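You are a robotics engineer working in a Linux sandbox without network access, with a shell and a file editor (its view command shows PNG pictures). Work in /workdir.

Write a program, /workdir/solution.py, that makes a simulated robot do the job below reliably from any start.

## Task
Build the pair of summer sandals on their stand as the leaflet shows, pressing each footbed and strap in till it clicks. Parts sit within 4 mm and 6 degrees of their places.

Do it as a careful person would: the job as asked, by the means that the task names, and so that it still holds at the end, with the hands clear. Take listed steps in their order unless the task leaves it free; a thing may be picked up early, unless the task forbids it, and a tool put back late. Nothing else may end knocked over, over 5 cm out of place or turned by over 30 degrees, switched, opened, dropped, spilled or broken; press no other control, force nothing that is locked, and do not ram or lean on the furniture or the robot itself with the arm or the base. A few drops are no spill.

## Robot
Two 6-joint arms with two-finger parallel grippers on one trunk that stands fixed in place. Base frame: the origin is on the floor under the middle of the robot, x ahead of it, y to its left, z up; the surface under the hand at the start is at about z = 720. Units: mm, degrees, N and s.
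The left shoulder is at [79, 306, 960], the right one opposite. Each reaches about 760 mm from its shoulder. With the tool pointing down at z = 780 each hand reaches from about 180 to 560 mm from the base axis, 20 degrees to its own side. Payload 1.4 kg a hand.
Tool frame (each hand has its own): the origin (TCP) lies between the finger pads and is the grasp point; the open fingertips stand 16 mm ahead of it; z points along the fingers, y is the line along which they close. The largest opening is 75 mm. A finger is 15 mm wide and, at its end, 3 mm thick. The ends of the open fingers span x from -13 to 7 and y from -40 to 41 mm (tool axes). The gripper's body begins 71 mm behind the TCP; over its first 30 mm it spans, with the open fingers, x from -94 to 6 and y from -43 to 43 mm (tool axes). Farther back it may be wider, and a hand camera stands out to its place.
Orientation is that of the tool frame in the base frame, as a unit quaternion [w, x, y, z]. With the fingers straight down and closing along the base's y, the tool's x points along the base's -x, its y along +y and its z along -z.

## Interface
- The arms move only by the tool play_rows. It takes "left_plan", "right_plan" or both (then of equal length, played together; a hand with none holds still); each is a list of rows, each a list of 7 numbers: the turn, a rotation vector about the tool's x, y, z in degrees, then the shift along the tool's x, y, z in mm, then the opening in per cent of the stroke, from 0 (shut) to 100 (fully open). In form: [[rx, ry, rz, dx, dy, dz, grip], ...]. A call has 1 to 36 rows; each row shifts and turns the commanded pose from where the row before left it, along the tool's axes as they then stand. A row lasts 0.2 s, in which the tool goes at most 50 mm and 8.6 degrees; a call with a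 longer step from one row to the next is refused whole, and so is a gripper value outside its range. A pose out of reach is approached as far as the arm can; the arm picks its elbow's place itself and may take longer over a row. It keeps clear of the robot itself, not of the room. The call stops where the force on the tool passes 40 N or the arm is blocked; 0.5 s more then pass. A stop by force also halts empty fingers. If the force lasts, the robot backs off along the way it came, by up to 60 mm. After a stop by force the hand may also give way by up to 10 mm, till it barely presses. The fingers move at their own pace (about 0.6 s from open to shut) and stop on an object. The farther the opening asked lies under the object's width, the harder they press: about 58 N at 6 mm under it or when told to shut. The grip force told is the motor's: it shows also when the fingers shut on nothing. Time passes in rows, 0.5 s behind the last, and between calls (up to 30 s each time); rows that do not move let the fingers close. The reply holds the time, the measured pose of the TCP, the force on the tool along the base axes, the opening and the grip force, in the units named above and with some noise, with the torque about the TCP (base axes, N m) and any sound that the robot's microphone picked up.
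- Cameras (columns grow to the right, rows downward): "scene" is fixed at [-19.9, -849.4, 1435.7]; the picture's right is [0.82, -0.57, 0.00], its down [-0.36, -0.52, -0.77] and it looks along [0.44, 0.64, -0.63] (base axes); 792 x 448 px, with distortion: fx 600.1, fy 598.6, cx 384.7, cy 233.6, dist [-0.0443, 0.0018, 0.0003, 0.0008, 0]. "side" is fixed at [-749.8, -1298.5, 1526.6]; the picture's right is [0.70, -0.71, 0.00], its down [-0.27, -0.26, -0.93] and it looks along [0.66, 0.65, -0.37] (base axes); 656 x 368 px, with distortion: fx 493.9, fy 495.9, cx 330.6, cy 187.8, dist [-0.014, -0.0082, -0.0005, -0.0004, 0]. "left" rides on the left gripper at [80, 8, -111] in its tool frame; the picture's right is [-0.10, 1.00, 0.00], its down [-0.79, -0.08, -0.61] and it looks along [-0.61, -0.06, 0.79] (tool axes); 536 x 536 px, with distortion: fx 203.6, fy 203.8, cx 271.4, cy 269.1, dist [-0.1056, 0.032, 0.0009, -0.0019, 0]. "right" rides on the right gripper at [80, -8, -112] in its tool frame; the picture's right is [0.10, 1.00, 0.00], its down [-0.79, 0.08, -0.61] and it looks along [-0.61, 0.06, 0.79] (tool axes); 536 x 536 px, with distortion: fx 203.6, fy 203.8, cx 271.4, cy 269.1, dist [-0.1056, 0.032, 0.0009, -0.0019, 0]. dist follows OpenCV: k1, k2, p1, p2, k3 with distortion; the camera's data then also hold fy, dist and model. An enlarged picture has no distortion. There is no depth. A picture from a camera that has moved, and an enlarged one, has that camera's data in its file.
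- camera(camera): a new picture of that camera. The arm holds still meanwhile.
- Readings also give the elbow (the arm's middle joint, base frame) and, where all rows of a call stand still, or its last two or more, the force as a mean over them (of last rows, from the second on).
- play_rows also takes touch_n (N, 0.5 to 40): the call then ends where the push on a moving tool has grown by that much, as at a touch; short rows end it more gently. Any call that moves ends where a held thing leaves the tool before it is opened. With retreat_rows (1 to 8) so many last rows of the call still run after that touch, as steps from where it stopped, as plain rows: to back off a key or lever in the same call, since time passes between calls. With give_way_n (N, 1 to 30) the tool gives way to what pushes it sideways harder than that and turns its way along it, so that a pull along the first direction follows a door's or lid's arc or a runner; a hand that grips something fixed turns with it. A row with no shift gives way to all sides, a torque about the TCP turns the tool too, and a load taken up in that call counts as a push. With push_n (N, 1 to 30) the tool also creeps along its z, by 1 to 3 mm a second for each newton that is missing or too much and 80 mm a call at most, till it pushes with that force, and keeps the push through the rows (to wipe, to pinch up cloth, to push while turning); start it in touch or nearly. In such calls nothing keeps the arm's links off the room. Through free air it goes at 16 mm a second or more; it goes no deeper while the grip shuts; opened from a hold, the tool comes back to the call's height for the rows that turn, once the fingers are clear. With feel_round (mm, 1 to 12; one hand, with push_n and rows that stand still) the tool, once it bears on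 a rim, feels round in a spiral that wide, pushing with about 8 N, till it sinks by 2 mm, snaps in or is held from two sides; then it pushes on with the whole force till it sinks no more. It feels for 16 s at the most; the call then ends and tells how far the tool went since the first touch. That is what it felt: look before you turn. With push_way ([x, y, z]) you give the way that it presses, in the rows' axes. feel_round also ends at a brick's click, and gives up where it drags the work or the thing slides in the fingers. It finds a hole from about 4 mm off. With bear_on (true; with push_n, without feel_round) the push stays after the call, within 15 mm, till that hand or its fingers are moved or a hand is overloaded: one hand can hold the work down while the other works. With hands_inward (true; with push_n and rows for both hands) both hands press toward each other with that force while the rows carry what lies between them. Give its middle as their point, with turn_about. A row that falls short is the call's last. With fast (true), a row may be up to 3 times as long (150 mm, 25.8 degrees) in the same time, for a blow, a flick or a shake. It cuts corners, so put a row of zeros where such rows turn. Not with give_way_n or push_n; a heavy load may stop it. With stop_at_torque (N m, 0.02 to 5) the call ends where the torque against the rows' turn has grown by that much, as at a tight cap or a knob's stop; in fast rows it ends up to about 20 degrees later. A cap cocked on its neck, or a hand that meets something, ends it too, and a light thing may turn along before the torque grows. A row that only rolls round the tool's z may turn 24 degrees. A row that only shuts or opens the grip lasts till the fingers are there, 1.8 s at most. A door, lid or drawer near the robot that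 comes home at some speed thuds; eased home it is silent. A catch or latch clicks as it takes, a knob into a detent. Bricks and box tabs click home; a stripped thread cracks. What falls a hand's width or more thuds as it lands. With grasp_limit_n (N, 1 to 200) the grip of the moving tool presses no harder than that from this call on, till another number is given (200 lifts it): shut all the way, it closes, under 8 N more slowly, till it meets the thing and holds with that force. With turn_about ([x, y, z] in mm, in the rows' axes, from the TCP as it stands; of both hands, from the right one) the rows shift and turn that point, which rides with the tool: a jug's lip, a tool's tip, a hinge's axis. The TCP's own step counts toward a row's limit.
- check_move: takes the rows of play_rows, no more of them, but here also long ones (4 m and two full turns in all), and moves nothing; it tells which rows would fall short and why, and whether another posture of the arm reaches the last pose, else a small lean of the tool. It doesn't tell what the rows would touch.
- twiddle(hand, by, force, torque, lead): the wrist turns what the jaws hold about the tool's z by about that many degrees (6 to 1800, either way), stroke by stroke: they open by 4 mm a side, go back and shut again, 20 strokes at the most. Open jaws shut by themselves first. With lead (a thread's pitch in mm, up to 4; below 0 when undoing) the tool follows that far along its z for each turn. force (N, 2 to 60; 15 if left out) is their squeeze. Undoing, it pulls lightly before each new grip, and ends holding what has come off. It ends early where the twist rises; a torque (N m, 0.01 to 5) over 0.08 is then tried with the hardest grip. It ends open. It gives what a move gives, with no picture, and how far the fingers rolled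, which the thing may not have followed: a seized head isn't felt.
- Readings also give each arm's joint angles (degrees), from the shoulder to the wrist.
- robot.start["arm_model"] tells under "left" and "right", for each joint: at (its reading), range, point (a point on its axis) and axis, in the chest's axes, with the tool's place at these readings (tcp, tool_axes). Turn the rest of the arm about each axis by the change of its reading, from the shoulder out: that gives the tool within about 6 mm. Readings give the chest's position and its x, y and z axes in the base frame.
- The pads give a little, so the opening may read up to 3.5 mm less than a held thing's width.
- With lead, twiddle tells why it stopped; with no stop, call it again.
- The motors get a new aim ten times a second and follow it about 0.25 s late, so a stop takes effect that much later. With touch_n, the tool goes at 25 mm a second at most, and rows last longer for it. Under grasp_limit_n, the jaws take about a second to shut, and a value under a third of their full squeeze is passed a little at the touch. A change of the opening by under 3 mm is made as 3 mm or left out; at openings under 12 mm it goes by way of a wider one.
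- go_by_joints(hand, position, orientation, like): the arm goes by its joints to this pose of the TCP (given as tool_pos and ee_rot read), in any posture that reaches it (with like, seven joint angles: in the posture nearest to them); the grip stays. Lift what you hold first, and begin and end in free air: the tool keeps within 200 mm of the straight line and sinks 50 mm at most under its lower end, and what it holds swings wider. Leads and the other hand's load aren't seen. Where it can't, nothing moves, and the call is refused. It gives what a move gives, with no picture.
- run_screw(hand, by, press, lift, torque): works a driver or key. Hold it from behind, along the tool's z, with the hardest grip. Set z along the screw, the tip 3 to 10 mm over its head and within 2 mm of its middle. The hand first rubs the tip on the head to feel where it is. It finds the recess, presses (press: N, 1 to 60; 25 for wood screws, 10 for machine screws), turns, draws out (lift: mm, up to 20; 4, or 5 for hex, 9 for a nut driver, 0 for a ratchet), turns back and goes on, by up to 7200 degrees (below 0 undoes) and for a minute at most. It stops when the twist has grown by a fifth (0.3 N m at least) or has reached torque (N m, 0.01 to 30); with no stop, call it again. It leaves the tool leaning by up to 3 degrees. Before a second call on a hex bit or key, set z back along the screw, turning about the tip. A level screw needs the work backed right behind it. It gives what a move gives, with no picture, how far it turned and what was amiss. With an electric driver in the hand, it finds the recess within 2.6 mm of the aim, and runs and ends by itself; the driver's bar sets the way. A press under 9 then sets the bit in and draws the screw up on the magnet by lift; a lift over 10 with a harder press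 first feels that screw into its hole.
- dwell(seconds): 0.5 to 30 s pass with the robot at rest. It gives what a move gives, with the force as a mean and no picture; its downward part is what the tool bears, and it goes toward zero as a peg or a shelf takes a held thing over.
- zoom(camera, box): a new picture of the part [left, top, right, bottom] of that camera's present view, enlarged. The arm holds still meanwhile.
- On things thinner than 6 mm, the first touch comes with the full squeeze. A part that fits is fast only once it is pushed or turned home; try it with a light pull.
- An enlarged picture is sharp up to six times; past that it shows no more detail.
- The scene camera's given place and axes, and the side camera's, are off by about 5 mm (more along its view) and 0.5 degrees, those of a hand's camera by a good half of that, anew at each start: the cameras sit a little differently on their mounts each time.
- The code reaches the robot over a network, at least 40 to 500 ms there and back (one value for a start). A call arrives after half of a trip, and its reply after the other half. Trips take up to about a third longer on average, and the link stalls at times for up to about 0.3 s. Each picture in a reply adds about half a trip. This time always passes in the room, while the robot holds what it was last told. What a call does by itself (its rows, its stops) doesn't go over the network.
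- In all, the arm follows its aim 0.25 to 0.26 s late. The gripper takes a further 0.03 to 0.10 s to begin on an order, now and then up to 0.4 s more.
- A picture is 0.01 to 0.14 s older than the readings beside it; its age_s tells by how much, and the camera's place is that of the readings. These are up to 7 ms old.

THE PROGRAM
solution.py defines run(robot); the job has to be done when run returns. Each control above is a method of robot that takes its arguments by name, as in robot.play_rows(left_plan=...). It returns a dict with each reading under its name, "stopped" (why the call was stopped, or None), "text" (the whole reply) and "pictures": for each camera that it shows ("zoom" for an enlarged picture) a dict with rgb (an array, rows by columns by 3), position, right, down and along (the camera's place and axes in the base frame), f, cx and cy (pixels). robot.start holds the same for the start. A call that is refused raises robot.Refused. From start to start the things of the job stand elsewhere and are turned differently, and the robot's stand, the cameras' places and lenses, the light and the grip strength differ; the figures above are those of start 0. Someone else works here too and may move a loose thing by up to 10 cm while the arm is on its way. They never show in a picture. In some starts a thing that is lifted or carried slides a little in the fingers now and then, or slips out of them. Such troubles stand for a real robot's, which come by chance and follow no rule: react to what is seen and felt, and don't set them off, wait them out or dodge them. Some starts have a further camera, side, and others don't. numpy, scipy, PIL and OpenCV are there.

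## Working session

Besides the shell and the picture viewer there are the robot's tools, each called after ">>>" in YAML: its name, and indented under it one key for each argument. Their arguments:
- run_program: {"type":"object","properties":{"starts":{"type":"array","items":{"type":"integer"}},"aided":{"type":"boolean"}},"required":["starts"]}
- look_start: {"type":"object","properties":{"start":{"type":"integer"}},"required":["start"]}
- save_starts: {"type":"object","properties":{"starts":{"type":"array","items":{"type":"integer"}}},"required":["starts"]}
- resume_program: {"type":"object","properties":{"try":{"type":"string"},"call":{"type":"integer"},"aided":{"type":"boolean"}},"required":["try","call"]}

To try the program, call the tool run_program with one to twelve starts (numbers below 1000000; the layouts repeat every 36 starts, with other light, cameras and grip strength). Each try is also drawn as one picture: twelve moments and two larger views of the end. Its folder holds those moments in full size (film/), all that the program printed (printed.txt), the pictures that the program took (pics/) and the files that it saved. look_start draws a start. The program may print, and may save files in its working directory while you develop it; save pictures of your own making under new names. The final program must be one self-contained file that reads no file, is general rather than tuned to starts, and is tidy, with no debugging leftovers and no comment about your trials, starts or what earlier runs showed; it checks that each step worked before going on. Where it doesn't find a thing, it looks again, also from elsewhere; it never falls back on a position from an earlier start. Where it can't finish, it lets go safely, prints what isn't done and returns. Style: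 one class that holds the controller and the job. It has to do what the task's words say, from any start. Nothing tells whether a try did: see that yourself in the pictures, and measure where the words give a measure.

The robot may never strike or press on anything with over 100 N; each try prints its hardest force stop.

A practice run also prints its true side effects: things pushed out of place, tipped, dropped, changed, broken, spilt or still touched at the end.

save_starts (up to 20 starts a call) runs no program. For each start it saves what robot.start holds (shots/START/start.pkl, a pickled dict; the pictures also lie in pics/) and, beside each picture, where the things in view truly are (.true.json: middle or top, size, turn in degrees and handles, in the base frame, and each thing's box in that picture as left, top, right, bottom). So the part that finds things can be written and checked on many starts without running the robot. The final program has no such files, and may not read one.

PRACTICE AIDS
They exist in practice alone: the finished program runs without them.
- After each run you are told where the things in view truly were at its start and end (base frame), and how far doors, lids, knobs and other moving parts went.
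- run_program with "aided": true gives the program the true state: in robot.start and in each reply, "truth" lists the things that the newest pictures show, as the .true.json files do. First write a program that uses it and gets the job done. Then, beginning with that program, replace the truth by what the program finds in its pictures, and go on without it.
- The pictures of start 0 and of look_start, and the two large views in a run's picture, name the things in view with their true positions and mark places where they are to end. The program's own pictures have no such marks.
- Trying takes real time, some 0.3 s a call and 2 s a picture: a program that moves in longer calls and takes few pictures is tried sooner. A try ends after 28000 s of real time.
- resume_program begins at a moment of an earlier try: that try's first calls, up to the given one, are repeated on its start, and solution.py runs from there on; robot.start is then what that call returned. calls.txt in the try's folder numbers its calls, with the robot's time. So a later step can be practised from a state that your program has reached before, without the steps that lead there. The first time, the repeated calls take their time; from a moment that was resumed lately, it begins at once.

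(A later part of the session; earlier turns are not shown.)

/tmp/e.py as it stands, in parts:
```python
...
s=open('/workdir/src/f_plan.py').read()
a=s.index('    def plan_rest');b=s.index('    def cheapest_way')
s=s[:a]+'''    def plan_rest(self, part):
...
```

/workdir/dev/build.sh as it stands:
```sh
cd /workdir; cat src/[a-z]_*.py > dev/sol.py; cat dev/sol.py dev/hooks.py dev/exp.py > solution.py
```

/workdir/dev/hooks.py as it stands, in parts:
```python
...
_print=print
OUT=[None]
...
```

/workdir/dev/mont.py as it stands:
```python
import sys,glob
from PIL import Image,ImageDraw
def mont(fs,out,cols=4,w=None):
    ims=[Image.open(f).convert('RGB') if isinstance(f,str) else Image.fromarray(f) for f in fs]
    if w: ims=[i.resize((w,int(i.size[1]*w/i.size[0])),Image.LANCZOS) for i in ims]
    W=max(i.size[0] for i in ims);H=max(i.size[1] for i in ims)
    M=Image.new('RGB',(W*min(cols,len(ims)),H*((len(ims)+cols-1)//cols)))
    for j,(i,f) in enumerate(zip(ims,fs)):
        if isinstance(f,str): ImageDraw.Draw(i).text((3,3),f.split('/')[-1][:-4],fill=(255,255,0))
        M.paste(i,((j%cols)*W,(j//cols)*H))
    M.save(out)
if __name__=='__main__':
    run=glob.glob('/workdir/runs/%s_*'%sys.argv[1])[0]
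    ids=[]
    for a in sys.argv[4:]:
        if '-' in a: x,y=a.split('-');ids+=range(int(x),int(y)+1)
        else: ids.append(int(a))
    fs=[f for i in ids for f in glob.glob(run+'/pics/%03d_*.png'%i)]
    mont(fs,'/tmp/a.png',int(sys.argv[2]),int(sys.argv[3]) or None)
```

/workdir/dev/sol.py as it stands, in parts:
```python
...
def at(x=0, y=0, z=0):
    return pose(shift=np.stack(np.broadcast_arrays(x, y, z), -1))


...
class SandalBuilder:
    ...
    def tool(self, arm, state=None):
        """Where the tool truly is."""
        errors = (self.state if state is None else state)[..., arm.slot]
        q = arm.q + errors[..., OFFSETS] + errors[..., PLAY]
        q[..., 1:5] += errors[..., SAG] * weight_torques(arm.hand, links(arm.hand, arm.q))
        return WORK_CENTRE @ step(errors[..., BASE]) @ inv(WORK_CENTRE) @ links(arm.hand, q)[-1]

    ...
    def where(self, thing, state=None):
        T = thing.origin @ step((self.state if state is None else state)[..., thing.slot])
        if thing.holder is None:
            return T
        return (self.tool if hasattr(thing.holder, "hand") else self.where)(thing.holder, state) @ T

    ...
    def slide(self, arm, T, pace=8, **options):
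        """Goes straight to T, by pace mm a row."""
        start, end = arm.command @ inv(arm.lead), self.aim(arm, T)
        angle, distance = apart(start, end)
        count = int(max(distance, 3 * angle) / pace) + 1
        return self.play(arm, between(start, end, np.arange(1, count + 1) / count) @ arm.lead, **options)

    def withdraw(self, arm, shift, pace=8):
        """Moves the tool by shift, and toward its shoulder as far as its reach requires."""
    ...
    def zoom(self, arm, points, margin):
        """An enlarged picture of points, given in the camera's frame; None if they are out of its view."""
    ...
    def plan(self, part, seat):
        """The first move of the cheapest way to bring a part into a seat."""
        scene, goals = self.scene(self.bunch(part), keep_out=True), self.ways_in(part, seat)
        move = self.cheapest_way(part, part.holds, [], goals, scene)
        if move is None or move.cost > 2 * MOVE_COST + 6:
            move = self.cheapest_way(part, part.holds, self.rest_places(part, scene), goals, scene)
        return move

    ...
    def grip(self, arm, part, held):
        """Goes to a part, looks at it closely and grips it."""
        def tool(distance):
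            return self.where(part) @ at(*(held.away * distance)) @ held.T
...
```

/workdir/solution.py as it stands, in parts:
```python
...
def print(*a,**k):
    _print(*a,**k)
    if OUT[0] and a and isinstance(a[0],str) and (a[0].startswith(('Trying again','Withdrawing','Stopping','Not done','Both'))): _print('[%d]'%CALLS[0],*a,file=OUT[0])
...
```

```bash
cd /workdir; cat src/g_job.py
```

```text
    # ------------------------------------------------------------------------- handling

    def grip(self, arm, part, held):
        """Goes to a part, looks at it closely and grips it."""
        def tool(distance):
            return self.where(part) @ at(*(held.away * distance)) @ held.T
        self.park(self.other(arm))
        self.travel(arm, tool(HOVER), STROKE if self.can_open(arm, tool(HOVER)) else held.opening)
        self.doubt(part, (1, 1, 1, 1, 1, 1))
        part.sure = False
        if not self.look(arm, part):
            raise RuntimeError(f"the {part.name} isn't where it was")
        if not self.can_take(arm, part, self.where(part), held, self.scene([part]), -0.8):
            raise RuntimeError(f"there is no room for the fingers at the {part.name}")
        arm.grip = 100 * held.opening / STROKE
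        self.slide(arm, tool(22))
        self.settle(arm, tool(22), 1.5, 3)
        if self.slide(arm, tool(1), 6, touch_n=8) and apart(self.tool(arm), tool(0))[1] > 4:
            self.distrust(arm)
            raise RuntimeError(f"the fingers met something on their way to the {part.name}")
        self.settle(arm, tool(0), 1.3, 3)
        slip = numbers(inv(tool(0)) @ self.tool(arm)) * (0, 1, 0, 1, 0, 1)
        self.set_opening(arm, 0)
        if not max(held.width - 4.5, 1.2) < arm.opening < held.width + 3.5:
            self.set_opening(arm, held.opening)
            self.withdraw(arm, HOVER * self.where(part)[:3, :3] @ held.away)
            self.forget(part)
            raise RuntimeError(f"the fingers missed the {part.name}")
        arm.load, arm.held, part.sure = part, held, True
        self.assume(part, inv(held.square @ step(slip)), (1.5, 1.5, 1.5, 1, 0.7, 1), arm)

    def take(self, arm, part, held):
        self.grip(arm, part, held)
        self.withdraw(arm, (0, 0, 40), 6)
        self.doubt(part, 0.5 * SLIDE)
        self.look(arm, part)

    def straighten(self, arm, platform, held, seat):
        """Slides a platform that lies a little off its place onto it."""
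        self.grip(arm, platform, held)
        self.inspect(self.other(arm), platform)
        for _ in range(3):
            self.watch([self.other(arm), arm], platform, self.stand, 0.3)
            if self.misses(platform, seat)[0] < 1.2:
                break
            self.settle(arm, self.where(self.stand) @ seat.T @ at(z=1) @ inv(self.where(platform)) @ self.tool(arm), 0.8, 2)
        self.release(arm, np.array([0, 0, 1]), held.opening)
        self.recheck([self.other(arm), arm], platform)

    def watch(self, eyes, part, base, slide):
        """Looks with these arms at a held part and at what it goes into."""
        self.doubt(part, slide * SLIDE)
        if not any([self.look(eye, base) for eye in eyes]):
            self.stand.sure = base.sure = False
            raise RuntimeError(f"the {base.name} isn't where it was")
        if not any([self.look(eye, part) for eye in eyes]):
            raise RuntimeError(f"can't see how the {part.name} sits in the fingers")

    def put(self, arm, goal):
        """Brings the held part down to its goal, with the other hand's camera on a seat, and lets go."""
        part, seat = arm.load, goal.seat
        base, eyes = (seat.parent, [arm, self.other(arm)]) if seat else (self.board, [arm])
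        within = inv(self.where(base)) @ goal.T

        def tool(rise):
            return at(z=rise) @ self.where(base) @ within @ inv(self.where(part)) @ self.tool(arm)
        self.park(self.other(arm))
        self.travel(arm, tool(goal.rise + 20))
        self.doubt(part, SLIDE)
        self.look(arm, part)
        if seat:
            self.look(arm, self.stand)
            self.inspect(eyes[1], part)
            self.watch(eyes, part, base, 0)
        T, held, scene = self.where(base) @ within, self.hold_in(arm), self.scene(self.bunch(part))
        if not self.can_leave(arm, T, held, scene, -2):
            raise RuntimeError(f"the {part.name} can't be put down as it is held")
        wider = max(extra for extra in (0, 6, 12) if not extra or self.can_leave(arm, T, held, scene, 1, extra))
        for attempt in range(5):
            self.slide(arm, tool(goal.rise))
            self.settle(arm, tool(goal.rise))
            if seat:
                self.watch(eyes, part, base, 0.3)
                self.settle(arm, tool(goal.rise))
            if not self.slide(arm, tool(-3), 3, touch_n=8):
                self.settle(arm, tool(-1.5), 2)
            if not seat:
                break
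            if base is not self.stand:
                self.doubt(base, SHIFT)
            self.watch(eyes, part, base, 0.5)
            if self.has_clicked(seat) or self.is_in(part, seat, goal.height + 2.5 + attempt):
                break
        else:
            raise RuntimeError(f"the {part.name} doesn't go in")
        self.release(arm, way_out(T, held), held.opening + wider)
        if not seat:
            self.assume(part, self.where(base) @ within, (2, 2, 2, 2, 2, 1.5))
        elif base is self.stand:
            self.assume(part, seat.T, (2, 2, 1, 1.5, 1.5, 2), base)
        else:
            self.assume(part, seat.T @ at(z=2), (2, 2, 1, 1, 1, 2), base)
            self.recheck(eyes, base)
        part.sure = any([self.look(eye, part) for eye in eyes])

    def recheck(self, eyes, platform):
        """Looks whether a platform that has been worked on still lies where it did."""
        self.doubt(platform, SHIFT)
        for eye in eyes:
            self.look(eye, self.stand)
        platform.sure = any([self.look(eye, platform) for eye in eyes])

    def release(self, arm, away, opening):
        """Lets go of the load and takes the hand clear of it."""
        part, arm.load = arm.load, None
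        self.assume(part, self.where(part), JUMP / 2)
        part.sure = False
        if arm.force[2] > BEARING:
            self.relax(arm)
        self.set_opening(arm, opening)
        self.withdraw(arm, CLEAR * away, 6)
        self.withdraw(arm, (0, 0, 30))
        if self.can_open(arm, self.tool(arm)):
            self.set_opening(arm, STROKE)

    def has_clicked(self, seat):
        return seat.parent is not self.stand and self.clicks > seat.clicks

    def misses(self, part, seat):
        """How far a part is beside and above its seat."""
        T, marks = inv(self.where(seat.parent) @ seat.T) @ self.where(part), np.array([(0, -110, 0), (-40, 70, 0), (40, 70, 0)])
        if part.strap:
            T, marks = T @ turned(z=180 * (T[0, 0] < 0)), np.array([(end * part.strap.half, 0, -TANG) for end in (1, -1)])
        inner = marks * (0.3 if part.kind == "platform" else 1)
        above = np.abs(apply(T, marks)[:, 2] - marks[:, 2]).max() if T[2, 2] > 0.9 else np.inf
        return norm((apply(T, inner) - inner)[:, :2], axis=1).max(), above

    def is_in(self, part, seat, height=np.inf):
        """Whether a part is so far into its seat that it needs pressing at most, and no higher than height."""
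        return all(self.misses(part, seat) < np.minimum(SEAT_PLAY[part.kind], (np.inf, height)))

    def press(self, part, spot, platform):
        """Presses straight down on a spot of a part with the shut fingertips. Tells whether it clicked."""
        spot, scene, options = apply(self.where(part), spot), self.scene([part], keep_out=True), []
        for arm, yaw, lean in product(self.arms, range(-80, 81, 20), range(-10, 51, 10)):
            T = tip_at(turned(z=yaw) @ turned(y=180 - lean), spot, (0, 0, -1))
            room = self.solve(arm, at(z=[25, 0]) @ T, 0)[1].min()
            if room > 3:
                options.append((40 / room + (lean / 20) ** 2 + apart(self.tool(arm), T)[1] / 300, arm, T))
        for _, arm, T in sorted(options, key=lambda option: option[0]):
            if self.is_free(arm, at(z=[25, -7]) @ T, 0, scene, 1):
                break
        else:
            raise RuntimeError(f"no hand gets at the {part.name}")
        T = inv(self.where(part)) @ T
        self.park(self.other(arm))
        above = at(z=30) @ self.where(part) @ T
        self.travel(arm, above, STROKE if self.can_open(arm, above) else 0)
        self.look(arm, self.stand)
        self.look(arm, part)
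        T, clicks, arm.grip = self.where(part) @ T, self.clicks, 0
        self.slide(arm, at(z=8) @ T, 4)
        self.settle(arm, at(z=8) @ T, 2, 3)
        self.slide(arm, T, 4)
        q = joints(arm.hand, arm.command)[0]
        heights = links(arm.hand, q + 0.01 * np.eye(7, 6, -1))[-1][:, 2] @ (0, 0, 15.5, 1)
        give = (heights[0] - heights[1:]) / np.radians(0.01) / 1000 / JOINT_STIFFNESS
        for force in range(8, 50, 5):
            # Each soft joint is aimed past the spot by what it gives, so that the push goes straight down.
            stopped = self.play(arm, links(arm.hand, q + np.outer((force - 2.5, force, force), give))[-1])
            if stopped or self.clicks > clicks or arm.force[2] > 33 or norm((self.tool(arm) - T)[:2, 3]) > 9:
                break
        self.play(arm, links(arm.hand, q + np.outer((0.5 * force, 0), give))[-1])
        self.slide(arm, at(z=30) @ T)
        if self.can_open(arm, self.tool(arm)):
            self.set_opening(arm, STROKE)
        self.recheck([arm], platform)
        return self.clicks > clicks

    def back_off(self):
        """Takes the hands off whatever they are at."""
        for arm in self.arms:
            with suppress(*self.troubles):
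                self.relax(arm)
                tool = self.tool(arm)
                if self.room_for(arm, tool, arm.opening, self.scene(self.bunch(arm.load)), enough=20) < 20:
                    if arm.load is None:
                        self.withdraw(arm, -30 * tool[:3, 2])
                    self.withdraw(arm, (0, 0, 35))

    # ------------------------------------------------------------------------- the job

    def has_shifted(self, platform):
        """Whether a platform has left its place on the stand. If it seems so, two more looks decide."""
        if not self.is_in(platform, platform.seat):
            platform.sure = False
            self.locate(platform)
        return not self.is_in(platform, platform.seat)

    def keep_order(self):
        """Makes sure of all things in doubt, and moves a shifted platform toward its place. Tells whether all was well."""
        if not all(thing.sure for thing in self.things):
            self.set_down()
        for thing in self.things:
            if not thing.sure:
                self.locate(thing)
        hands_free = all(arm.load is None for arm in self.arms)
        for platform in [thing for thing in self.things if thing.kind == "platform" and thing.seat]:
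            if self.holder_of(platform) or hands_free and self.has_shifted(platform):
                self.move(platform, platform.seat)
                return False
        return True

    def advance(self, part, seat):
        """Does the next thing toward getting a part into its seat. Tells whether it is there."""
        if self.has_clicked(seat) and not self.holder_of(part) and part.seat is None:
            self.fuse(part, seat)
        if not self.keep_order():
            return False
        if part.seat is seat:
            seat.done = True
        elif self.holder_of(part) or not self.is_in(part, seat) or part.presses == 3:
            self.move(part, seat)
        elif part.kind == "platform":
            self.assume(part, inv(self.where(self.stand)) @ self.where(part), (0.2, 0.2, 0.5, 1, 1, 0.3), self.stand)
            part.seat = seat
        else:
            part.presses += 1
            spot = (0, 0, part.strap.rise + STRAP_WALL / 2) if part.strap else (0, (-20, 50, -70)[part.presses - 1], FOOTBED_TOP)
            if not self.press(part, spot, seat.parent):
                part.sure = False
                raise RuntimeError(f"the {part.name} didn't click")
        return seat.done

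    def move(self, part, seat):
        """Takes a part up or puts it down, as the cheapest way into its seat asks; failing that, to any other place."""
        in_hand = self.holder_of(part)
        move = self.plan(part, seat) or self.plan_rest(part)
        if move is None:
            # Once the part has been looked at again, the hand may come near enough to cloth to brush its hem.
            part.sure, self.brushing = bool(in_hand), True
            raise RuntimeError(f"no way to bring the {part.name} to its place")
        if in_hand:
            part.presses = 0
            self.put(move.arm, move.goal)
            return
        move.held.cost += 2
        if part.kind == "platform" and move.goal.seat and np.all(np.less(self.misses(part, seat), (8, 3))):
            self.straighten(move.arm, part, move.held, seat)
        else:
            self.take(move.arm, part, move.held)

    def set_down(self):
        """Lays whatever is held on a free place."""
        for arm in self.arms:
            move = self.plan_rest(arm.load) if arm.load is not None else None
            if move:
                self.put(arm, move.goal)

    def persist(self, action, *arguments):
        """Repeats an action till it reports success, and goes on from what is seen whenever something goes wrong."""
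        failures = 0
        for _ in range(50):
            try:
                if action(*arguments):
                    return
            except self.troubles as trouble:
                print(f"Trying again: {trouble}")
                failures += 1
                self.back_off()
                if failures == 20:
                    break
                if failures % 4 == 3:
                    with suppress(*self.troubles):
                        self.set_down()
        raise RuntimeError("too many tries have failed")

    def withdraw_hands(self):
        """Lays down what is held and parks the arms."""
        for _ in range(4):
            self.back_off()
            try:
                self.set_down()
                for arm in self.arms:
                    if arm.load is not None:
                        self.slide(arm, at(z=TABLE_Z - self.tool(arm)[2, 3]) @ self.tool(arm), 4, touch_n=5)
                        self.release(arm, -self.tool(arm)[:3, 2], arm.held.opening)
                    self.park(arm)
                return
            except self.troubles as trouble:
                print(f"Withdrawing: {trouble}")

    def build(self):
        checked = False
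        try:
            self.persist(self.survey)
            for seats in self.steps:
                while not all(seat.done for seat in seats):
                    part, seat = self.choose([seat for seat in seats if not seat.done])
                    seat.clicks = self.clicks
                    self.persist(self.advance, part, seat)
                    self.brushing = False
            for thing in self.things:
                thing.sure = thing.kind != "platform"
            self.persist(self.keep_order)
            checked = True
        except (LookupError, *self.troubles) as trouble:
            print(f"Stopping: {trouble}")
        self.withdraw_hands()
        missing = [f"{seat.name} ({seat.side} sandal)" for seats in self.steps for seat in seats if not seat.done]
        print("Both sandals are built." if checked else "Not done: " + ", ".join(missing + ["the last check"]))


def run(robot):
    SandalBuilder(robot).build()
```

View /workdir/runs/026_start34/film.png

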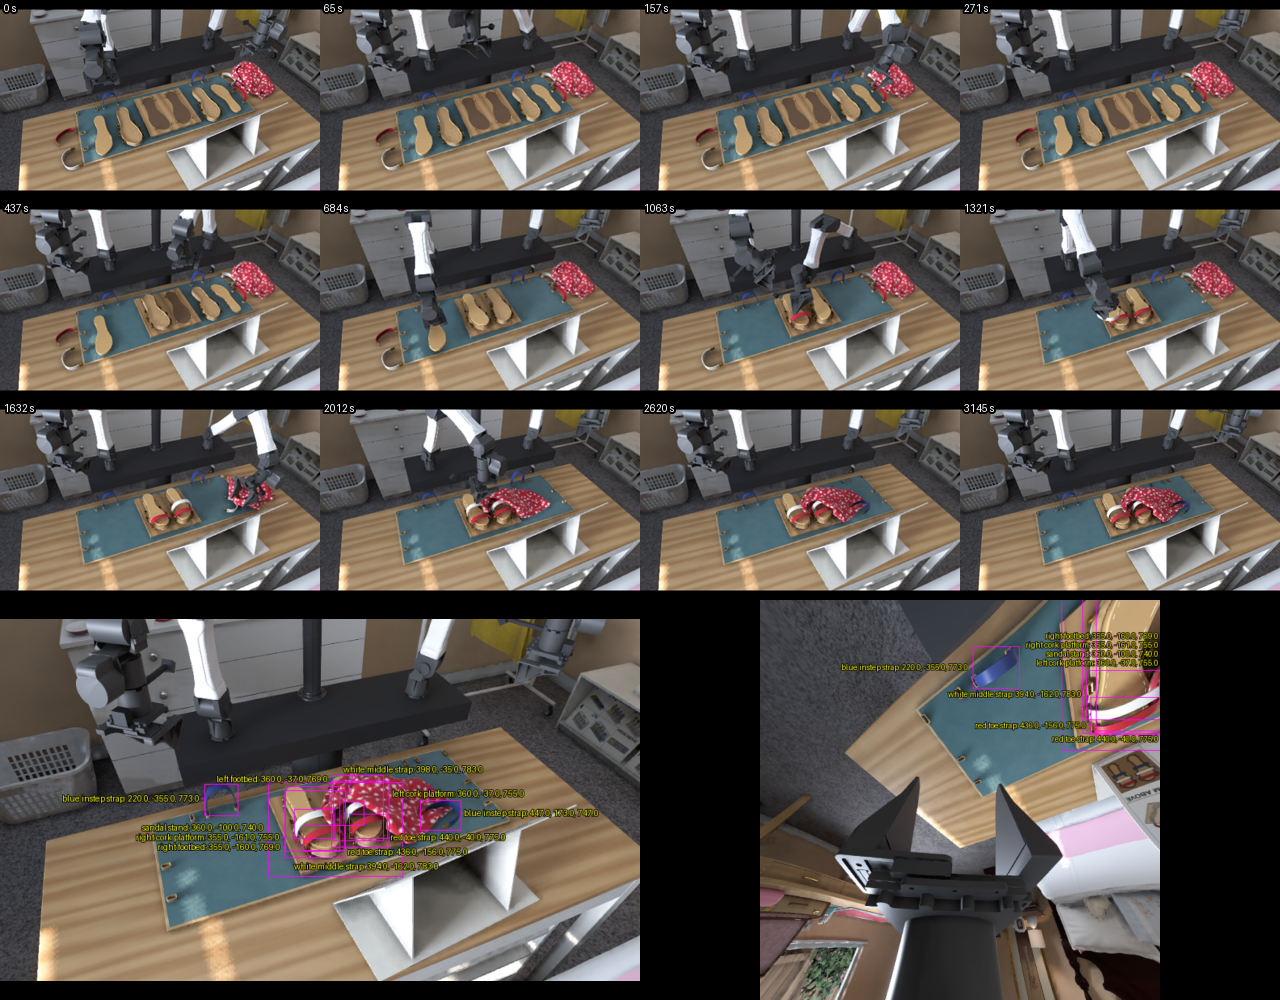

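```bash
cd /workdir; ls -l --time-style=full-iso runs/026_start*/log.txt | awk '{print $6,$7,$9}'; tail -qn3 runs/026_start*/log.txt | grep calls; python3 dev/lg.py 026s34 740 1060 | cut -c1-200
```

```text
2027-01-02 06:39:43.040179289 runs/026_start13/log.txt
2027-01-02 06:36:49.148171954 runs/026_start18/log.txt
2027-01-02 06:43:53.816189866 runs/026_start21/log.txt
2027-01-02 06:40:17.588180746 runs/026_start24/log.txt
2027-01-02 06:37:10.732172865 runs/026_start25/log.txt
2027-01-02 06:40:05.816180249 runs/026_start3/log.txt
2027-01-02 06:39:57.040179879 runs/026_start32/log.txt
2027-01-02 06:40:00.284180016 runs/026_start33/log.txt
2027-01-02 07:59:36.288381460 runs/026_start34/log.txt
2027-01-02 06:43:54.592189899 runs/026_start35/log.txt
calls 900 cpu 234 MB 466
calls 831 cpu 224 MB 463
calls 945 cpu 238 MB 465
calls 843 cpu 225 MB 466
calls 790 cpu 206 MB 466
calls 877 cpu 220 MB 465
calls 928 cpu 229 MB 477
calls 940 cpu 280 MB 465
calls 1641 cpu 774 MB 466
calls 1013 cpu 253 MB 465
 l:ws.88/133!12
[742 t=1419] PUT left white strap left opening 4.3 toolz [10. 1. -2.] cost 5.2 q [63. 47. 123. -54. 154. -23.] l:ws.82/99 l:ST.82/26 r:ST.82/71 r:ws.89/167 l:lp.64/185 l:lp.71/189 r:lp.71/261 l:ws.82/
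[774 t=1464] PRESS white strap [0. 0. 51.6] r:ST.93/63 r:ws.95/121 s1.2(1) [784] HEARD snap [[-0.3, 0.7, 12.4]] r:ST.77/73 r:lp.72/298 plat [1.3 1.2] clicked True
[789 t=1502] TAKE left white strap at [248.4 331.4 739.1] w 2.6 toolz [-0. 2. -10.] cost 4.0 q [-14. 20. 142. 17. 101. 86.] l:ws.83/150 s0.8(1) s0.7(1) l:ws.82/133!3
[800 t=1542] PUT left white strap REST [422.6 216.3 737.9] opening 3.6 toolz [2. 2. -10.] cost 0.1 q [15. 45. 96. 32. 106. 77.]
[801] TEST DROP at row 2 of 24
Trying again: the white strap slipped out of the fingers
[802 t=1550] BACK OFF
[803 t=1551] LOCATE white strap
[803 t=1551] OVERVIEW left [316. 330.]
FOUND white strap [242.4 330.7 741.3] off truth [-5.1 -1.3 0.7]
[811 t=1559] CONFIRM white strap l:ws.80/168 l:ws.85/150 l:BO.90/39 sure True
[816 t=1569] TAKE left white strap at [241.7 330.7 740.4] w 2.6 toolz [-0. 3. -10.] cost 4.2 q [-8. 18. 144. 16. 107. 86.] l:ws.83/163 s0.3(1) l:ws.82/128
[824 t=1588] PUT left white strap REST [422.7 216.3 737.9] opening 2.9 toolz [2. 4. -9.] cost 0.1 q [18. 44. 98. 30. 114. 78.] l:ws.54/149 l:ws.55/150 s0.5(4) s4.9(4) s2.8(2) l:ws.70/175!5
[843 t=1618] TAKE left white strap at [426.4 215.3 738.3] w 2.6 toolz [1. -8. -6.] cost 6.6 q [-6. 51. 96. 31. 35. -89.] l:ws.32/138 l:ws.30/145!7
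Trying again: the white strap isn't where it was
[846 t=1629] BACK OFF
[847 t=1631] LOCATE white strap
[847 t=1631] CONFIRM white strap l:ws.35/160 l:ws.40/142!4 l:ws.40/178 l:ws.42/125!5 sure False
[851 t=1639] OVERVIEW left [426. 215.]
[858 t=1645] OVERVIEW left [449. 210.]
FOUND white strap [571.3 218.5 737.9] off truth [128.6 -9.6 15.6]
[865 t=1650] CONFIRM white strap l:ws.36/100!27 l:ws.37/97!29 l:ws.43/99!8 l:ws.42/97!14 l:ws.11/85!5 l:ws.44/91!12 sure False
[871 t=1668] OVERVIEW left [300. 289.]
FOUND white strap [154. 179.8 782. ] off truth [-293.1 -50.1 60. ]
[878 t=1675] CONFIRM white strap l:ws.43/73!21 l:ws.46/64!20 l:ws.08/109!30 l:ws.46/78!18 l:ws.10/104!38 l:ws.35/99!8 sure False
[884 t=1697] OVERVIEW left [530. 177.]
[891 t=1705] OVERVIEW left [300. 290.]
[898 t=1716] OVERVIEW left [300. 291.]
[905 t=1725] OVERVIEW left [530. 167.]
FOUND white strap [584.2 229.6 762. ] off truth [136.2 -10.1 38.1]
[913 t=1740] CONFIRM white strap l:ws.50/90!26 l:ws.49/78!27 l:ws.15/73!7 l:ws.47/84!11 l:ws.16/94!8 l:ws.40/102!13 sure False
[919 t=1757] OVERVIEW left [300. 237.]
[926 t=1766] OVERVIEW left [530. 117.]
FOUND white strap [570.7 218.6 764.2] off truth [118.1 -16.5 40.4]
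[933 t=1777] CONFIRM white strap l:ws.44/74!35 l:ws.43/67!34 l:ws.08/146!9 l:ws.11/130!9 l:ws.07/138!13 l:ws.10/144!20 sure False
[940 t=1803] OVERVIEW right [300. -29.]
FOUND white strap [422.5 212.4 741.5] off truth [-11.5 -6.3 3. ]
[947 t=1811] CONFIRM white strap l:ws.60/162!5 l:ws.60/162!5 l:ws.65/163 l:ws.65/164 l:BO.63/35 sure True
[953 t=1834] TAKE left white strap at [426.8 214.2 739.9] w 2.6 toolz [1. -7. -7.] cost 5.4 q [-2. 48. 96. 31. 45. -84.] l:ws.47/145 l:ws.54/102!11 s0.8(1) s0.9(1) s3.7(1) l:ws.21/48!4 l:ws.23/59!9
[963 t=1853] PUT left white strap right opening 4.3 toolz [7. -5. -5.] cost 2.2 q [68. 55. 96. -27. 117. -106.] l:ws.41/96!6 l:ws.40/96!5 l:ST.77/32 r:ST.93/37 r:ws.75/91!3 l:rp.47/160 l:rp.42/170!3 r
Trying again: the white strap can't be put down as it is held
[975 t=1883] BACK OFF s0.7(3)
[981 t=1895] PUT left white strap REST [452.3 89.7 737.8] opening 4.3 toolz [5. -5. -7.] cost 0.1 q [17. 40. 118. -20. 71. -24.] l:ws.41/94 l:ws.36/93!8
[986 t=1919] PUT left white strap right opening 4.3 toolz [7. -5. -5.] cost 5.2 q [67. 54. 95. -25. 113. -103.] l:ws.54/92 l:ws.51/100!3 l:ST.80/33 r:ST.99/62 r:ws.81/89 l:rp.44/178 l:rp.45/157!3 r:rp
[1029 t=1973] TAKE right white strap at [380.1 -167.7 780.1] w 19.9 toolz [1. 3. -10.] cost 2.2 q [23. 19. 116. 33. 77. -63.]
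Trying again: no free way for the left arm
[1030 t=1984] BACK OFF in:False [3.4 0.2 -4.4 -2.7 -5.6 14.5]
[1034 t=1990] TAKE right white strap at [380.1 -167.7 780.1] w 19.9 toolz [1. 0. -10.] cost 2.0 q [29. 25. 107. 42. 91. -57.] r:ws.90/81 s0.6(1) s1.2(3) r:ws.81/59
[1047 t=2023] PUT right white strap right opening 19.1 toolz [0. -0. -10.] cost 0.5 q [28. 30. 103. 44. 90. -63.] r:ws.78/62 r:ST.57/80 r:ST.66/80!6 l:ST.52/84 l:ST.50/89 l:ws.49/140 l:ws.49/140 r:rp.
```

```bash
cd /workdir; ls runs/026_start34 | head -50 | tr '\n' ' '; ls runs/026_start34/pics | wc -l; ls runs/026_start34/film; cat dev/ov.py | head -40; cat dev/th.py | head -30
```

```text
calls.txt cp film film.png fits.pkl log.txt ov10.jpg ov1244.jpg ov1344.jpg ov1351.jpg ov1358.jpg ov1365.jpg ov1372.jpg ov1379.jpg ov1386.jpg ov1395.jpg ov1402.jpg ov1411.jpg ov1419.jpg ov1426.jpg ov1433.jpg ov1441.jpg ov1448.jpg ov1456.jpg ov1464.jpg ov1473.jpg ov1480.jpg ov1488.jpg ov1495.jpg ov1502.jpg ov1510.jpg ov1518.jpg ov1526.jpg ov1533.jpg ov1541.jpg ov1549.jpg ov1557.jpg ov1564.jpg ov1572.jpg ov1580.jpg ov1588.jpg ov1595.jpg ov1603.jpg ov1610.jpg ov1617.jpg ov1625.jpg ov1633.jpg ov1641.jpg ov218.jpg ov357.jpg 1754
00_0s.png
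01_65s.png
02_157s.png
03_271s.png
04_437s.png
05_684s.png
06_1063s.png
07_1321s.png
08_1632s.png
09_2012s.png
10_2620s.png
11_3145s.png
"""ov.py RUN COLS W call[r]...: fit overlays -> /tmp/a.png"""
import sys,glob,pickle,cv2,numpy as np
from mont import mont
def rundir(r): return sorted(glob.glob('/workdir/runs/%s*'%r.replace('s','_start')),key=len)[0]
def image(d,e):
    fs=sorted(glob.glob(d+'/pics/*_zoom.png'),key=lambda f:int(f.split('/')[-1][:-9]))
    return cv2.imread(d+'/ov%d.jpg'%-e['n'] if e['n']<0 else fs[e['n']-1])[...,::-1].copy()
if __name__=='__main__':
    d=rundir(sys.argv[1]);L=pickle.load(open(d+'/fits.pkl','rb'));ims=[]
    for c in sys.argv[4:]:
        raw=c.endswith('r');c=int(c.rstrip('r'));c=min((e['call'] for e in L),key=lambda k:abs(k-c))
        e=max([e for e in L if e['call']==c],key=lambda e:e['q']);im=((image(d,e)/255.)**.75*255).astype(np.uint8)
        if not raw:
            for u,s in zip(e['uv'],e['signed']): cv2.circle(im,tuple(np.round(u).astype(int).tolist()),1,(0,255,0) if s else (255,0,255),-1)
        cv2.putText(im,'%d %s %.2f'%(c,e['name'],e['q']),(4,16),0,.6,(255,255,0),2);ims.append(im)
    mont(ims,'/tmp/a.png',int(sys.argv[2]),int(sys.argv[3]))
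"""th.py RUN: truth history"""
import sys,glob,pickle,numpy as np
d=sorted(glob.glob('/workdir/runs/%s*'%sys.argv[1].replace('s','_start')),key=len)[0]
L=pickle.load(open(d+'/fits.pkl','rb'));last={};hi=int(sys.argv[3]) if len(sys.argv)>3 else 1e9;lo=int(sys.argv[2]) if len(sys.argv)>2 else 0
seen=set()
for f in L:
    for t in f['truth']:
        k=(t['name'],tuple(np.round(np.array(t['centre'])/4)));c=np.array(t['centre'])
        old=last.setdefault(t['name'],[])
        if not any(np.linalg.norm(c-o)<4 for o in old):
            if lo<=f['call']<=hi and len(old)>=(2 if 'strap' in t['name'] else 1): print(f['call'],t['name'],t['centre'],t['yaw'],t.get('tilt'))
            old.append(c)
```

```bash
cd /workdir/dev; python3 ov.py 026s34 3 430 791 799 813r 818r 823r 826r 828r 842r 845r; python3 th.py 026s34 700 1000 | grep -i short
```

```text
Traceback (most recent call last):
  File "/workdir/dev/th.py", line 11, in <module>
    if lo<=f['call']<=hi and len(old)>=(2 if 'strap' in t['name'] else 1): print(f['call'],t['name'],t['centre'],t['yaw'],t.get('tilt'))
                                                                                                                 ~^^^^^^^
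KeyError: 'yaw'
```

View /tmp/a.png

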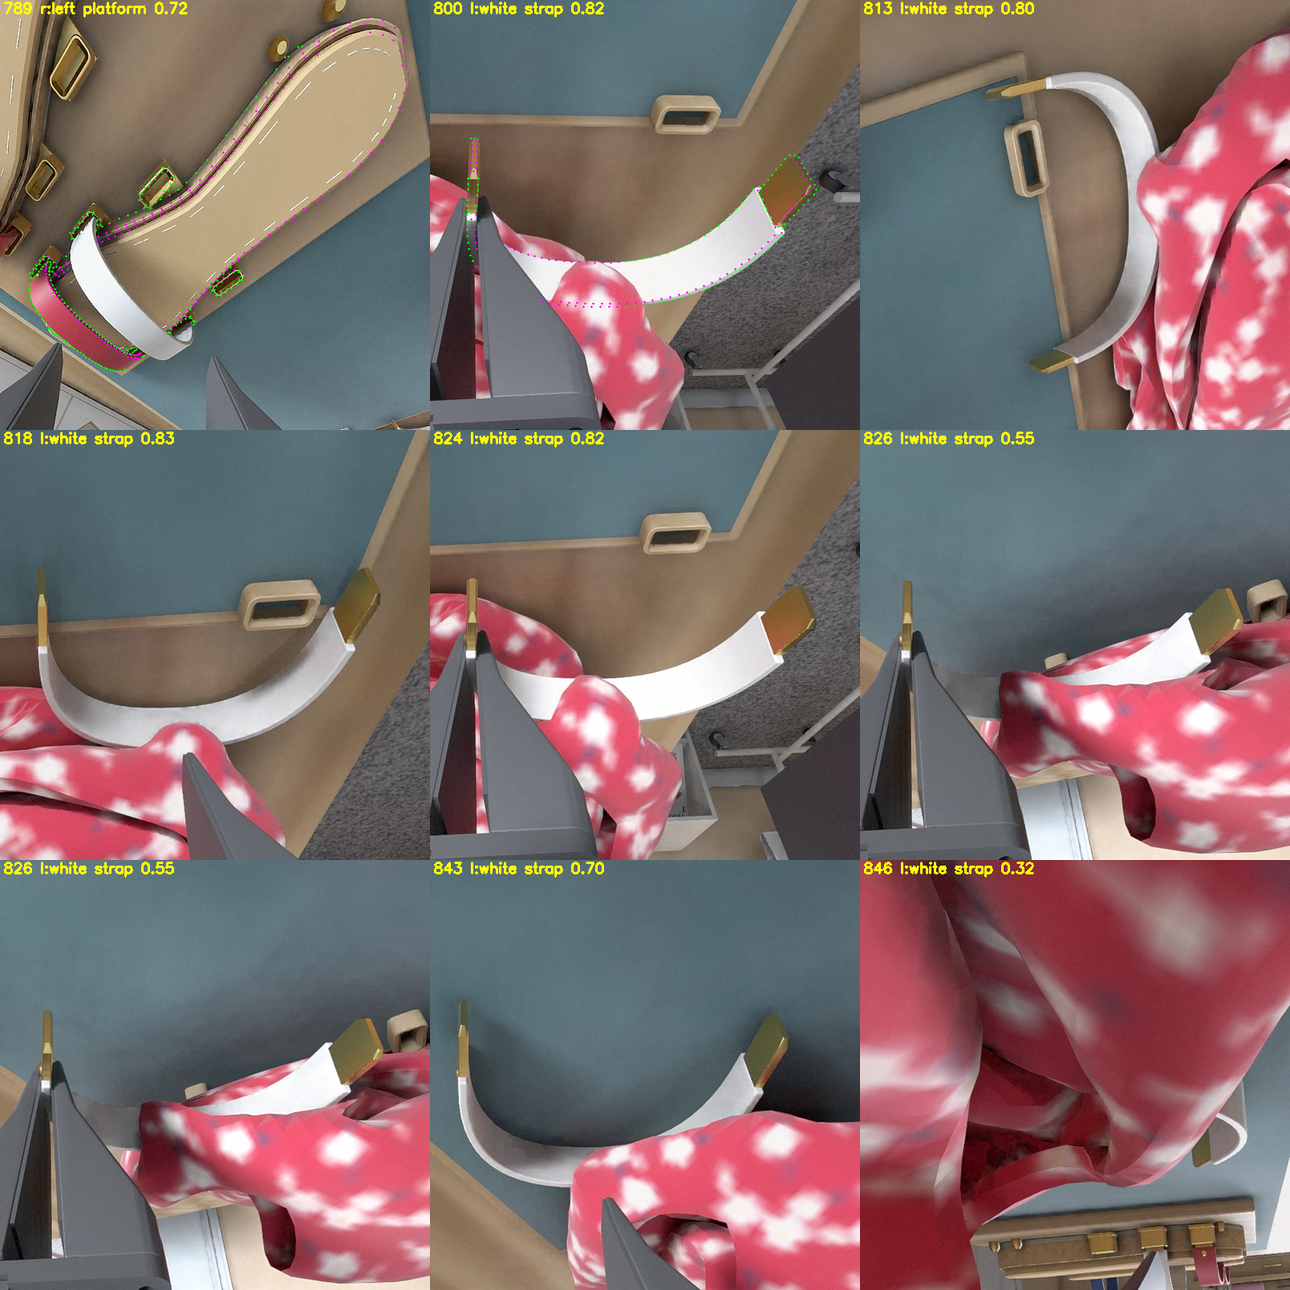

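```bash
cd /workdir; ls runs/026_start34/cp | sort -n | tr '\n' ' '; cat dev/ck.py; cat dev/mont.py; cat > dev/exp.py <<'E'
RESUME='/workdir/runs/026_start34/cp/789.pkl'
def shorts(s,arm,tag):
    r=s.robot.zoom(camera=arm.hand,box=[90,60,450,420]);cv2.imwrite('x_%s.png'%tag,r['pictures']['zoom']['rgb'][...,::-1])
    r=s.robot.zoom(camera='scene',box=[500,90,740,280]);cv2.imwrite('y_%s.png'%tag,r['pictures']['zoom']['rgb'][...,::-1])
    _print(tag,arm.force,s.where(arm.load)[:3,3].round(),[np.round(t['centre']).tolist() for t in r['truth'] if 'shorts' in t['name']],file=OUT[0])
def experiment(s,robot):
    part,seat=s.task
    move=s.plan(part,seat);arm=move.arm
    s.grip(arm,part,move.held);shorts(s,arm,'0')
    s.slide(arm,at(z=6)@s.tool(arm),3);shorts(s,arm,'1')
    for k in range(3):
        s.slide(arm,at(y=-18)@s.tool(arm),6);shorts(s,arm,'%d'%(k+2))
    s.withdraw(arm,(0,0,40),6);shorts(s,arm,'5')
E
sh dev/build.sh
```

```text
134.pkl 147.pkl 199.pkl 210.pkl 243.pkl 272.pkl 283.pkl 323.pkl 339.pkl 348.pkl 349.pkl 387.pkl 422.pkl 438.pkl 450.pkl 465.pkl 476.pkl 479.pkl 533.pkl 547.pkl 559.pkl 588.pkl 613.pkl 625.pkl 663.pkl 679.pkl 694.pkl 708.pkl 720.pkl 732.pkl 742.pkl 774.pkl 789.pkl 800.pkl 803.pkl 824.pkl 843.pkl 847.pkl 963.pkl 986.pkl 1029.pkl 1034.pkl 1047.pkl 1087.pkl 1103.pkl 1114.pkl 1178.pkl 1192.pkl 1233.pkl 1258.pkl 1290.pkl 1301.pkl import sys,pickle,gzip,glob,time,numpy as np
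exec(open('/workdir/dev/sol.py').read())
np.set_printoptions(precision=1,suppress=True,linewidth=170)
def load(run,call,fresh=True):
    d=sorted(glob.glob('/workdir/runs/%s*'%run.replace('s','_start')),key=len)[0]
    s=SandalBuilder.__new__(SandalBuilder);vars(s).update(pickle.load(gzip.open(d+'/cp/%d.pkl'%call)))
    if fresh:
        n=SandalBuilder(Record(start=pickle.load(open('/workdir/shots/0/start.pkl','rb')),Refused=KeyError))
        for a,b in zip(s.things,n.things):
            a.holds=b.holds;a.spare_holds=b.spare_holds
            for k,v in vars(b).items(): vars(a).setdefault(k,v)
    return s
def upgrade(s):
    for t in s.things:
        if not t.fused and t.seat and t.kind!='platform': s.fuse(t,t.seat)
    return s
_load=load
def load(run,call,fresh=True):
    s=_load(run,call,fresh)
    if not hasattr(s,'heaps'): s.heaps=[Record(wide=h,snug=h) for h in s.clutter];s.brushing=False
    return s
import sys,glob
from PIL import Image,ImageDraw
def mont(fs,out,cols=4,w=None):
    ims=[Image.open(f).convert('RGB') if isinstance(f,str) else Image.fromarray(f) for f in fs]
    if w: ims=[i.resize((w,int(i.size[1]*w/i.size[0])),Image.LANCZOS) for i in ims]
    W=max(i.size[0] for i in ims);H=max(i.size[1] for i in ims)
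    M=Image.new('RGB',(W*min(cols,len(ims)),H*((len(ims)+cols-1)//cols)))
    for j,(i,f) in enumerate(zip(ims,fs)):
        if isinstance(f,str): ImageDraw.Draw(i).text((3,3),f.split('/')[-1][:-4],fill=(255,255,0))
        M.paste(i,((j%cols)*W,(j//cols)*H))
    M.save(out)
if __name__=='__main__':
    run=glob.glob('/workdir/runs/%s_*'%sys.argv[1])[0]
    ids=[]
    for a in sys.argv[4:]:
        if '-' in a: x,y=a.split('-');ids+=range(int(x),int(y)+1)
        else: ids.append(int(a))
    fs=[f for i in ids for f in glob.glob(run+'/pics/%03d_*.png'%i)]
    mont(fs,'/tmp/a.png',int(sys.argv[2]),int(sys.argv[3]) or None)
```

>>> resume_program:
  try: "026_start34"
  call: 789
  aided: true

```text
start 34: the program ran to its end; ended at 1551 s after 28 calls; force stops 0; side effects: sa left white is still touched; picture: runs/027_start34/film.png
truly, at the start (base frame, mm): sandal stand middle [360.0, -100.0, 740.0], turned -90.0 degrees; left cork platform middle [390.0, 110.0, 741.0], turned -90.0 degrees; right cork platform middle [390.0, -311.0, 741.0], turned -90.0 degrees; left footbed middle [390.0, -437.0, 735.0], turned -90.0 degrees; red toe strap middle [339.0, -599.0, 730.0], turned -60.0 degrees; white middle strap middle [255.0, 350.0, 738.0], turned -180.0 degrees; blue instep strap middle [220.0, -355.0, 773.0], turned -90.0 degrees; right footbed middle [386.0, 241.0, 735.0], turned 89.0 degrees; red toe strap middle [400.0, 318.0, 755.0], turned 0.0 degrees; white middle strap middle [475.0, -586.0, 730.0], turned 15.0 degrees; blue instep strap middle [220.0, 155.0, 773.0], turned -90.0 degrees; floral shorts middle [309.0, 468.0, 753.0], its own corners (two of the hem, then the upper outer ends) [[299.0, 423.0, 721.0], [428.0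, 432.0, 721.0], [428.0, 536.0, 726.0], [279.0, 562.0, 722.0]], the middle of its top edge [385.0, 489.0, 721.0], 18% lying open; teal felt board middle [355.0, -100.0, 728.0], turned -90.0 degrees
truly, at the end (base frame, mm): sandal stand middle [360.0, -100.0, 740.0], turned -90.0 degrees; left cork platform middle [361.0, -38.0, 755.0], turned -90.0 degrees; right cork platform middle [359.0, -164.0, 755.0], turned -91.0 degrees; left footbed middle [361.0, -39.0, 769.0], turned -90.0 degrees; red toe strap middle [440.0, -161.0, 775.0], turned 90.0 degrees; white middle strap middle [243.0, 315.0, 780.0], turned 177.0 degrees; blue instep strap middle [220.0, -355.0, 773.0], turned -90.0 degrees; right footbed middle [359.0, -163.0, 769.0], turned -90.0 degrees; red toe strap middle [441.0, -43.0, 775.0], turned -91.0 degrees; white middle strap middle [400.0, -37.0, 783.0], turned 89.0 degrees; blue instep strap middle [220.0, 155.0, 773.0], turned -90.0 degrees; floral shorts middle [304.0, 454.0, 754.0], its own corners (two of the hem, then the upper outer ends) [[298.0, 422.0, 721.0], [432.0, 434.0, 721.0], [417.0, 536.0, 726.0], [280.0, 560.0, 722.0]], the middle of its top edge [381.0, 483.0, 722.0], 20% lying open; teal felt board middle [355.0, -100.0, 728.0], turned -90.0 degrees
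0 [ 0.3  0.3 -0.3] [248. 331. 739.] [[309.0, 469.0, 753.0]]
1 [ 0.6  0.6 -0.2] [248. 331. 744.] [[309.0, 469.0, 753.0]]
2 [ 0.1  1.3 -0.4] [248. 314. 743.] [[308.0, 463.0, 752.0]]
3 [ 0.1  2.  -1.8] [242. 301. 743.] [[306.0, 457.0, 752.0]]
4 [-0.1  0.9 -1.1] [237. 294. 743.] [[304.0, 454.0, 752.0]]
5 [ 0.2  1.1 -0.2] [236. 294. 780.] [[304.0, 454.0, 754.0]]
```

```bash
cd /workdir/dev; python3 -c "
from mont import mont
d='/workdir/runs/027_start34/'
mont([d+'x_%d.png'%k for k in (0,2,3,4,5)]+[d+'y_5.png'],'/tmp/a.png',3,430)"
```

```text
(no output)
```

View /tmp/a.png

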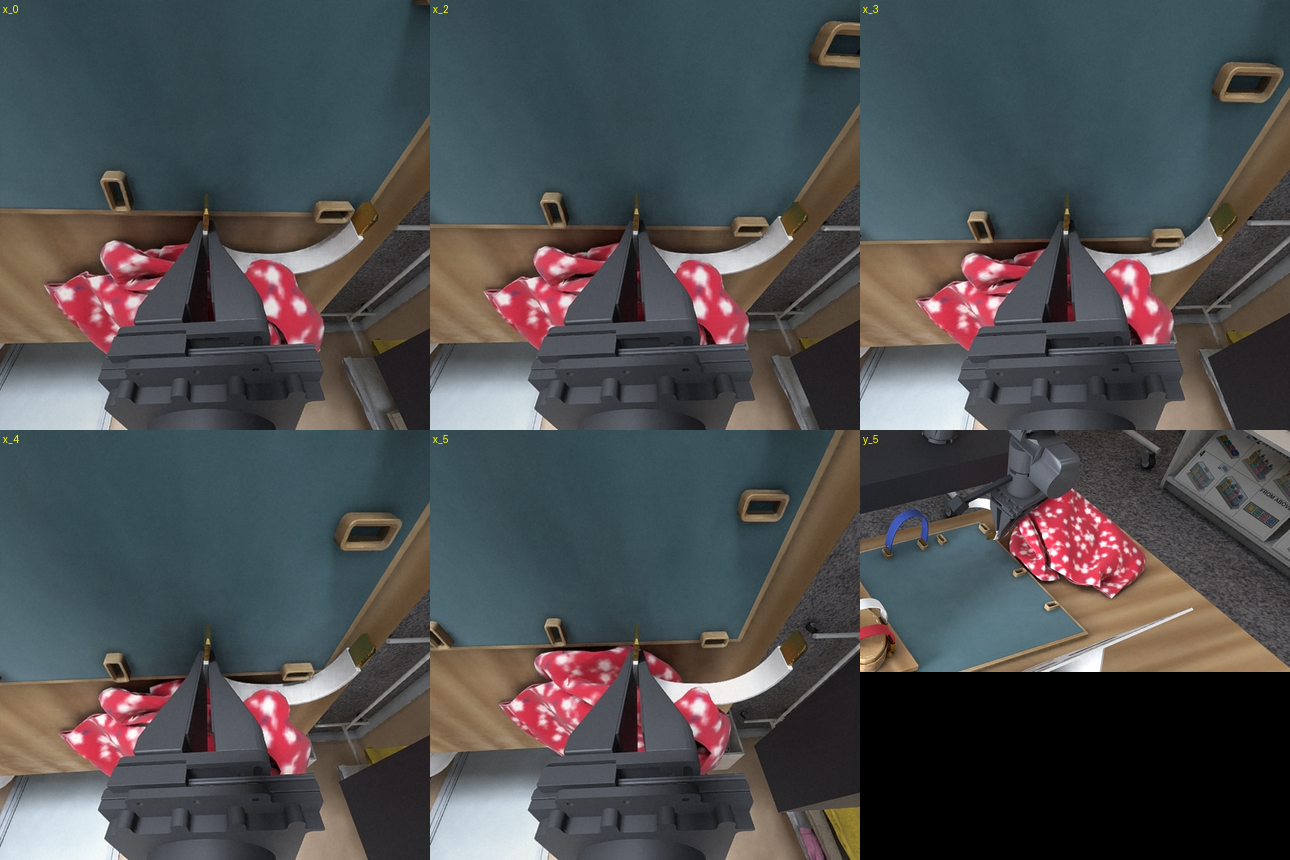

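```bash
cd /workdir; ls -l --time-style=full-iso dev/exp.py runs/027_start34/ | awk '{print $6,$7,$9}' | sort | sed -n '1,30p'; awk 'length>120' dev/sol.py | wc -l; awk 'length>130' dev/sol.py | wc -l
```

```text
  
  
  
1970-01-01 00:00:00.000000000 calls.txt
1970-01-01 00:00:00.000000000 film.png
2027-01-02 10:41:41.757904442 dev/exp.py
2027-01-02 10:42:24.231883432 solution.py
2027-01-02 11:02:43.584844886 x_0.png
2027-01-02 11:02:46.680845016 y_0.png
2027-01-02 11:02:57.932845491 x_1.png
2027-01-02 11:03:01.060845623 y_1.png
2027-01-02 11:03:16.816846287 x_2.png
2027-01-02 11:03:21.272846475 y_2.png
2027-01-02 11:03:35.136847060 x_3.png
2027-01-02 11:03:35.956847095 y_3.png
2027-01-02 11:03:50.160847694 x_4.png
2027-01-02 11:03:53.568847838 y_4.png
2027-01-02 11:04:16.520848806 x_5.png
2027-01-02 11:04:19.115885229 pics
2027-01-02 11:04:19.140848916 log.txt
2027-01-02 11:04:19.140848916 printed.txt
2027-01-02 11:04:19.140848916 y_5.png
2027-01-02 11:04:19.144848916 fits.pkl
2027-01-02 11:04:19.148577193 rows.pkl
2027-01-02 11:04:57.856850549 film
37
2
```

```bash
cd /workdir; cp dev/sol.py solution.py; cp dev/sol.py dev/pure_028.py; python3 -c "
import random
r=random.SystemRandom();L=r.sample(range(36),10);S=[l+36*r.randrange(2,25000) for l in L];print(S,L)"
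```

```text
[301869, 291574, 461054, 724579, 30238, 590499, 718770, 198366, 472079, 765454] [9, 10, 2, 7, 34, 27, 30, 6, 11, 22]
```

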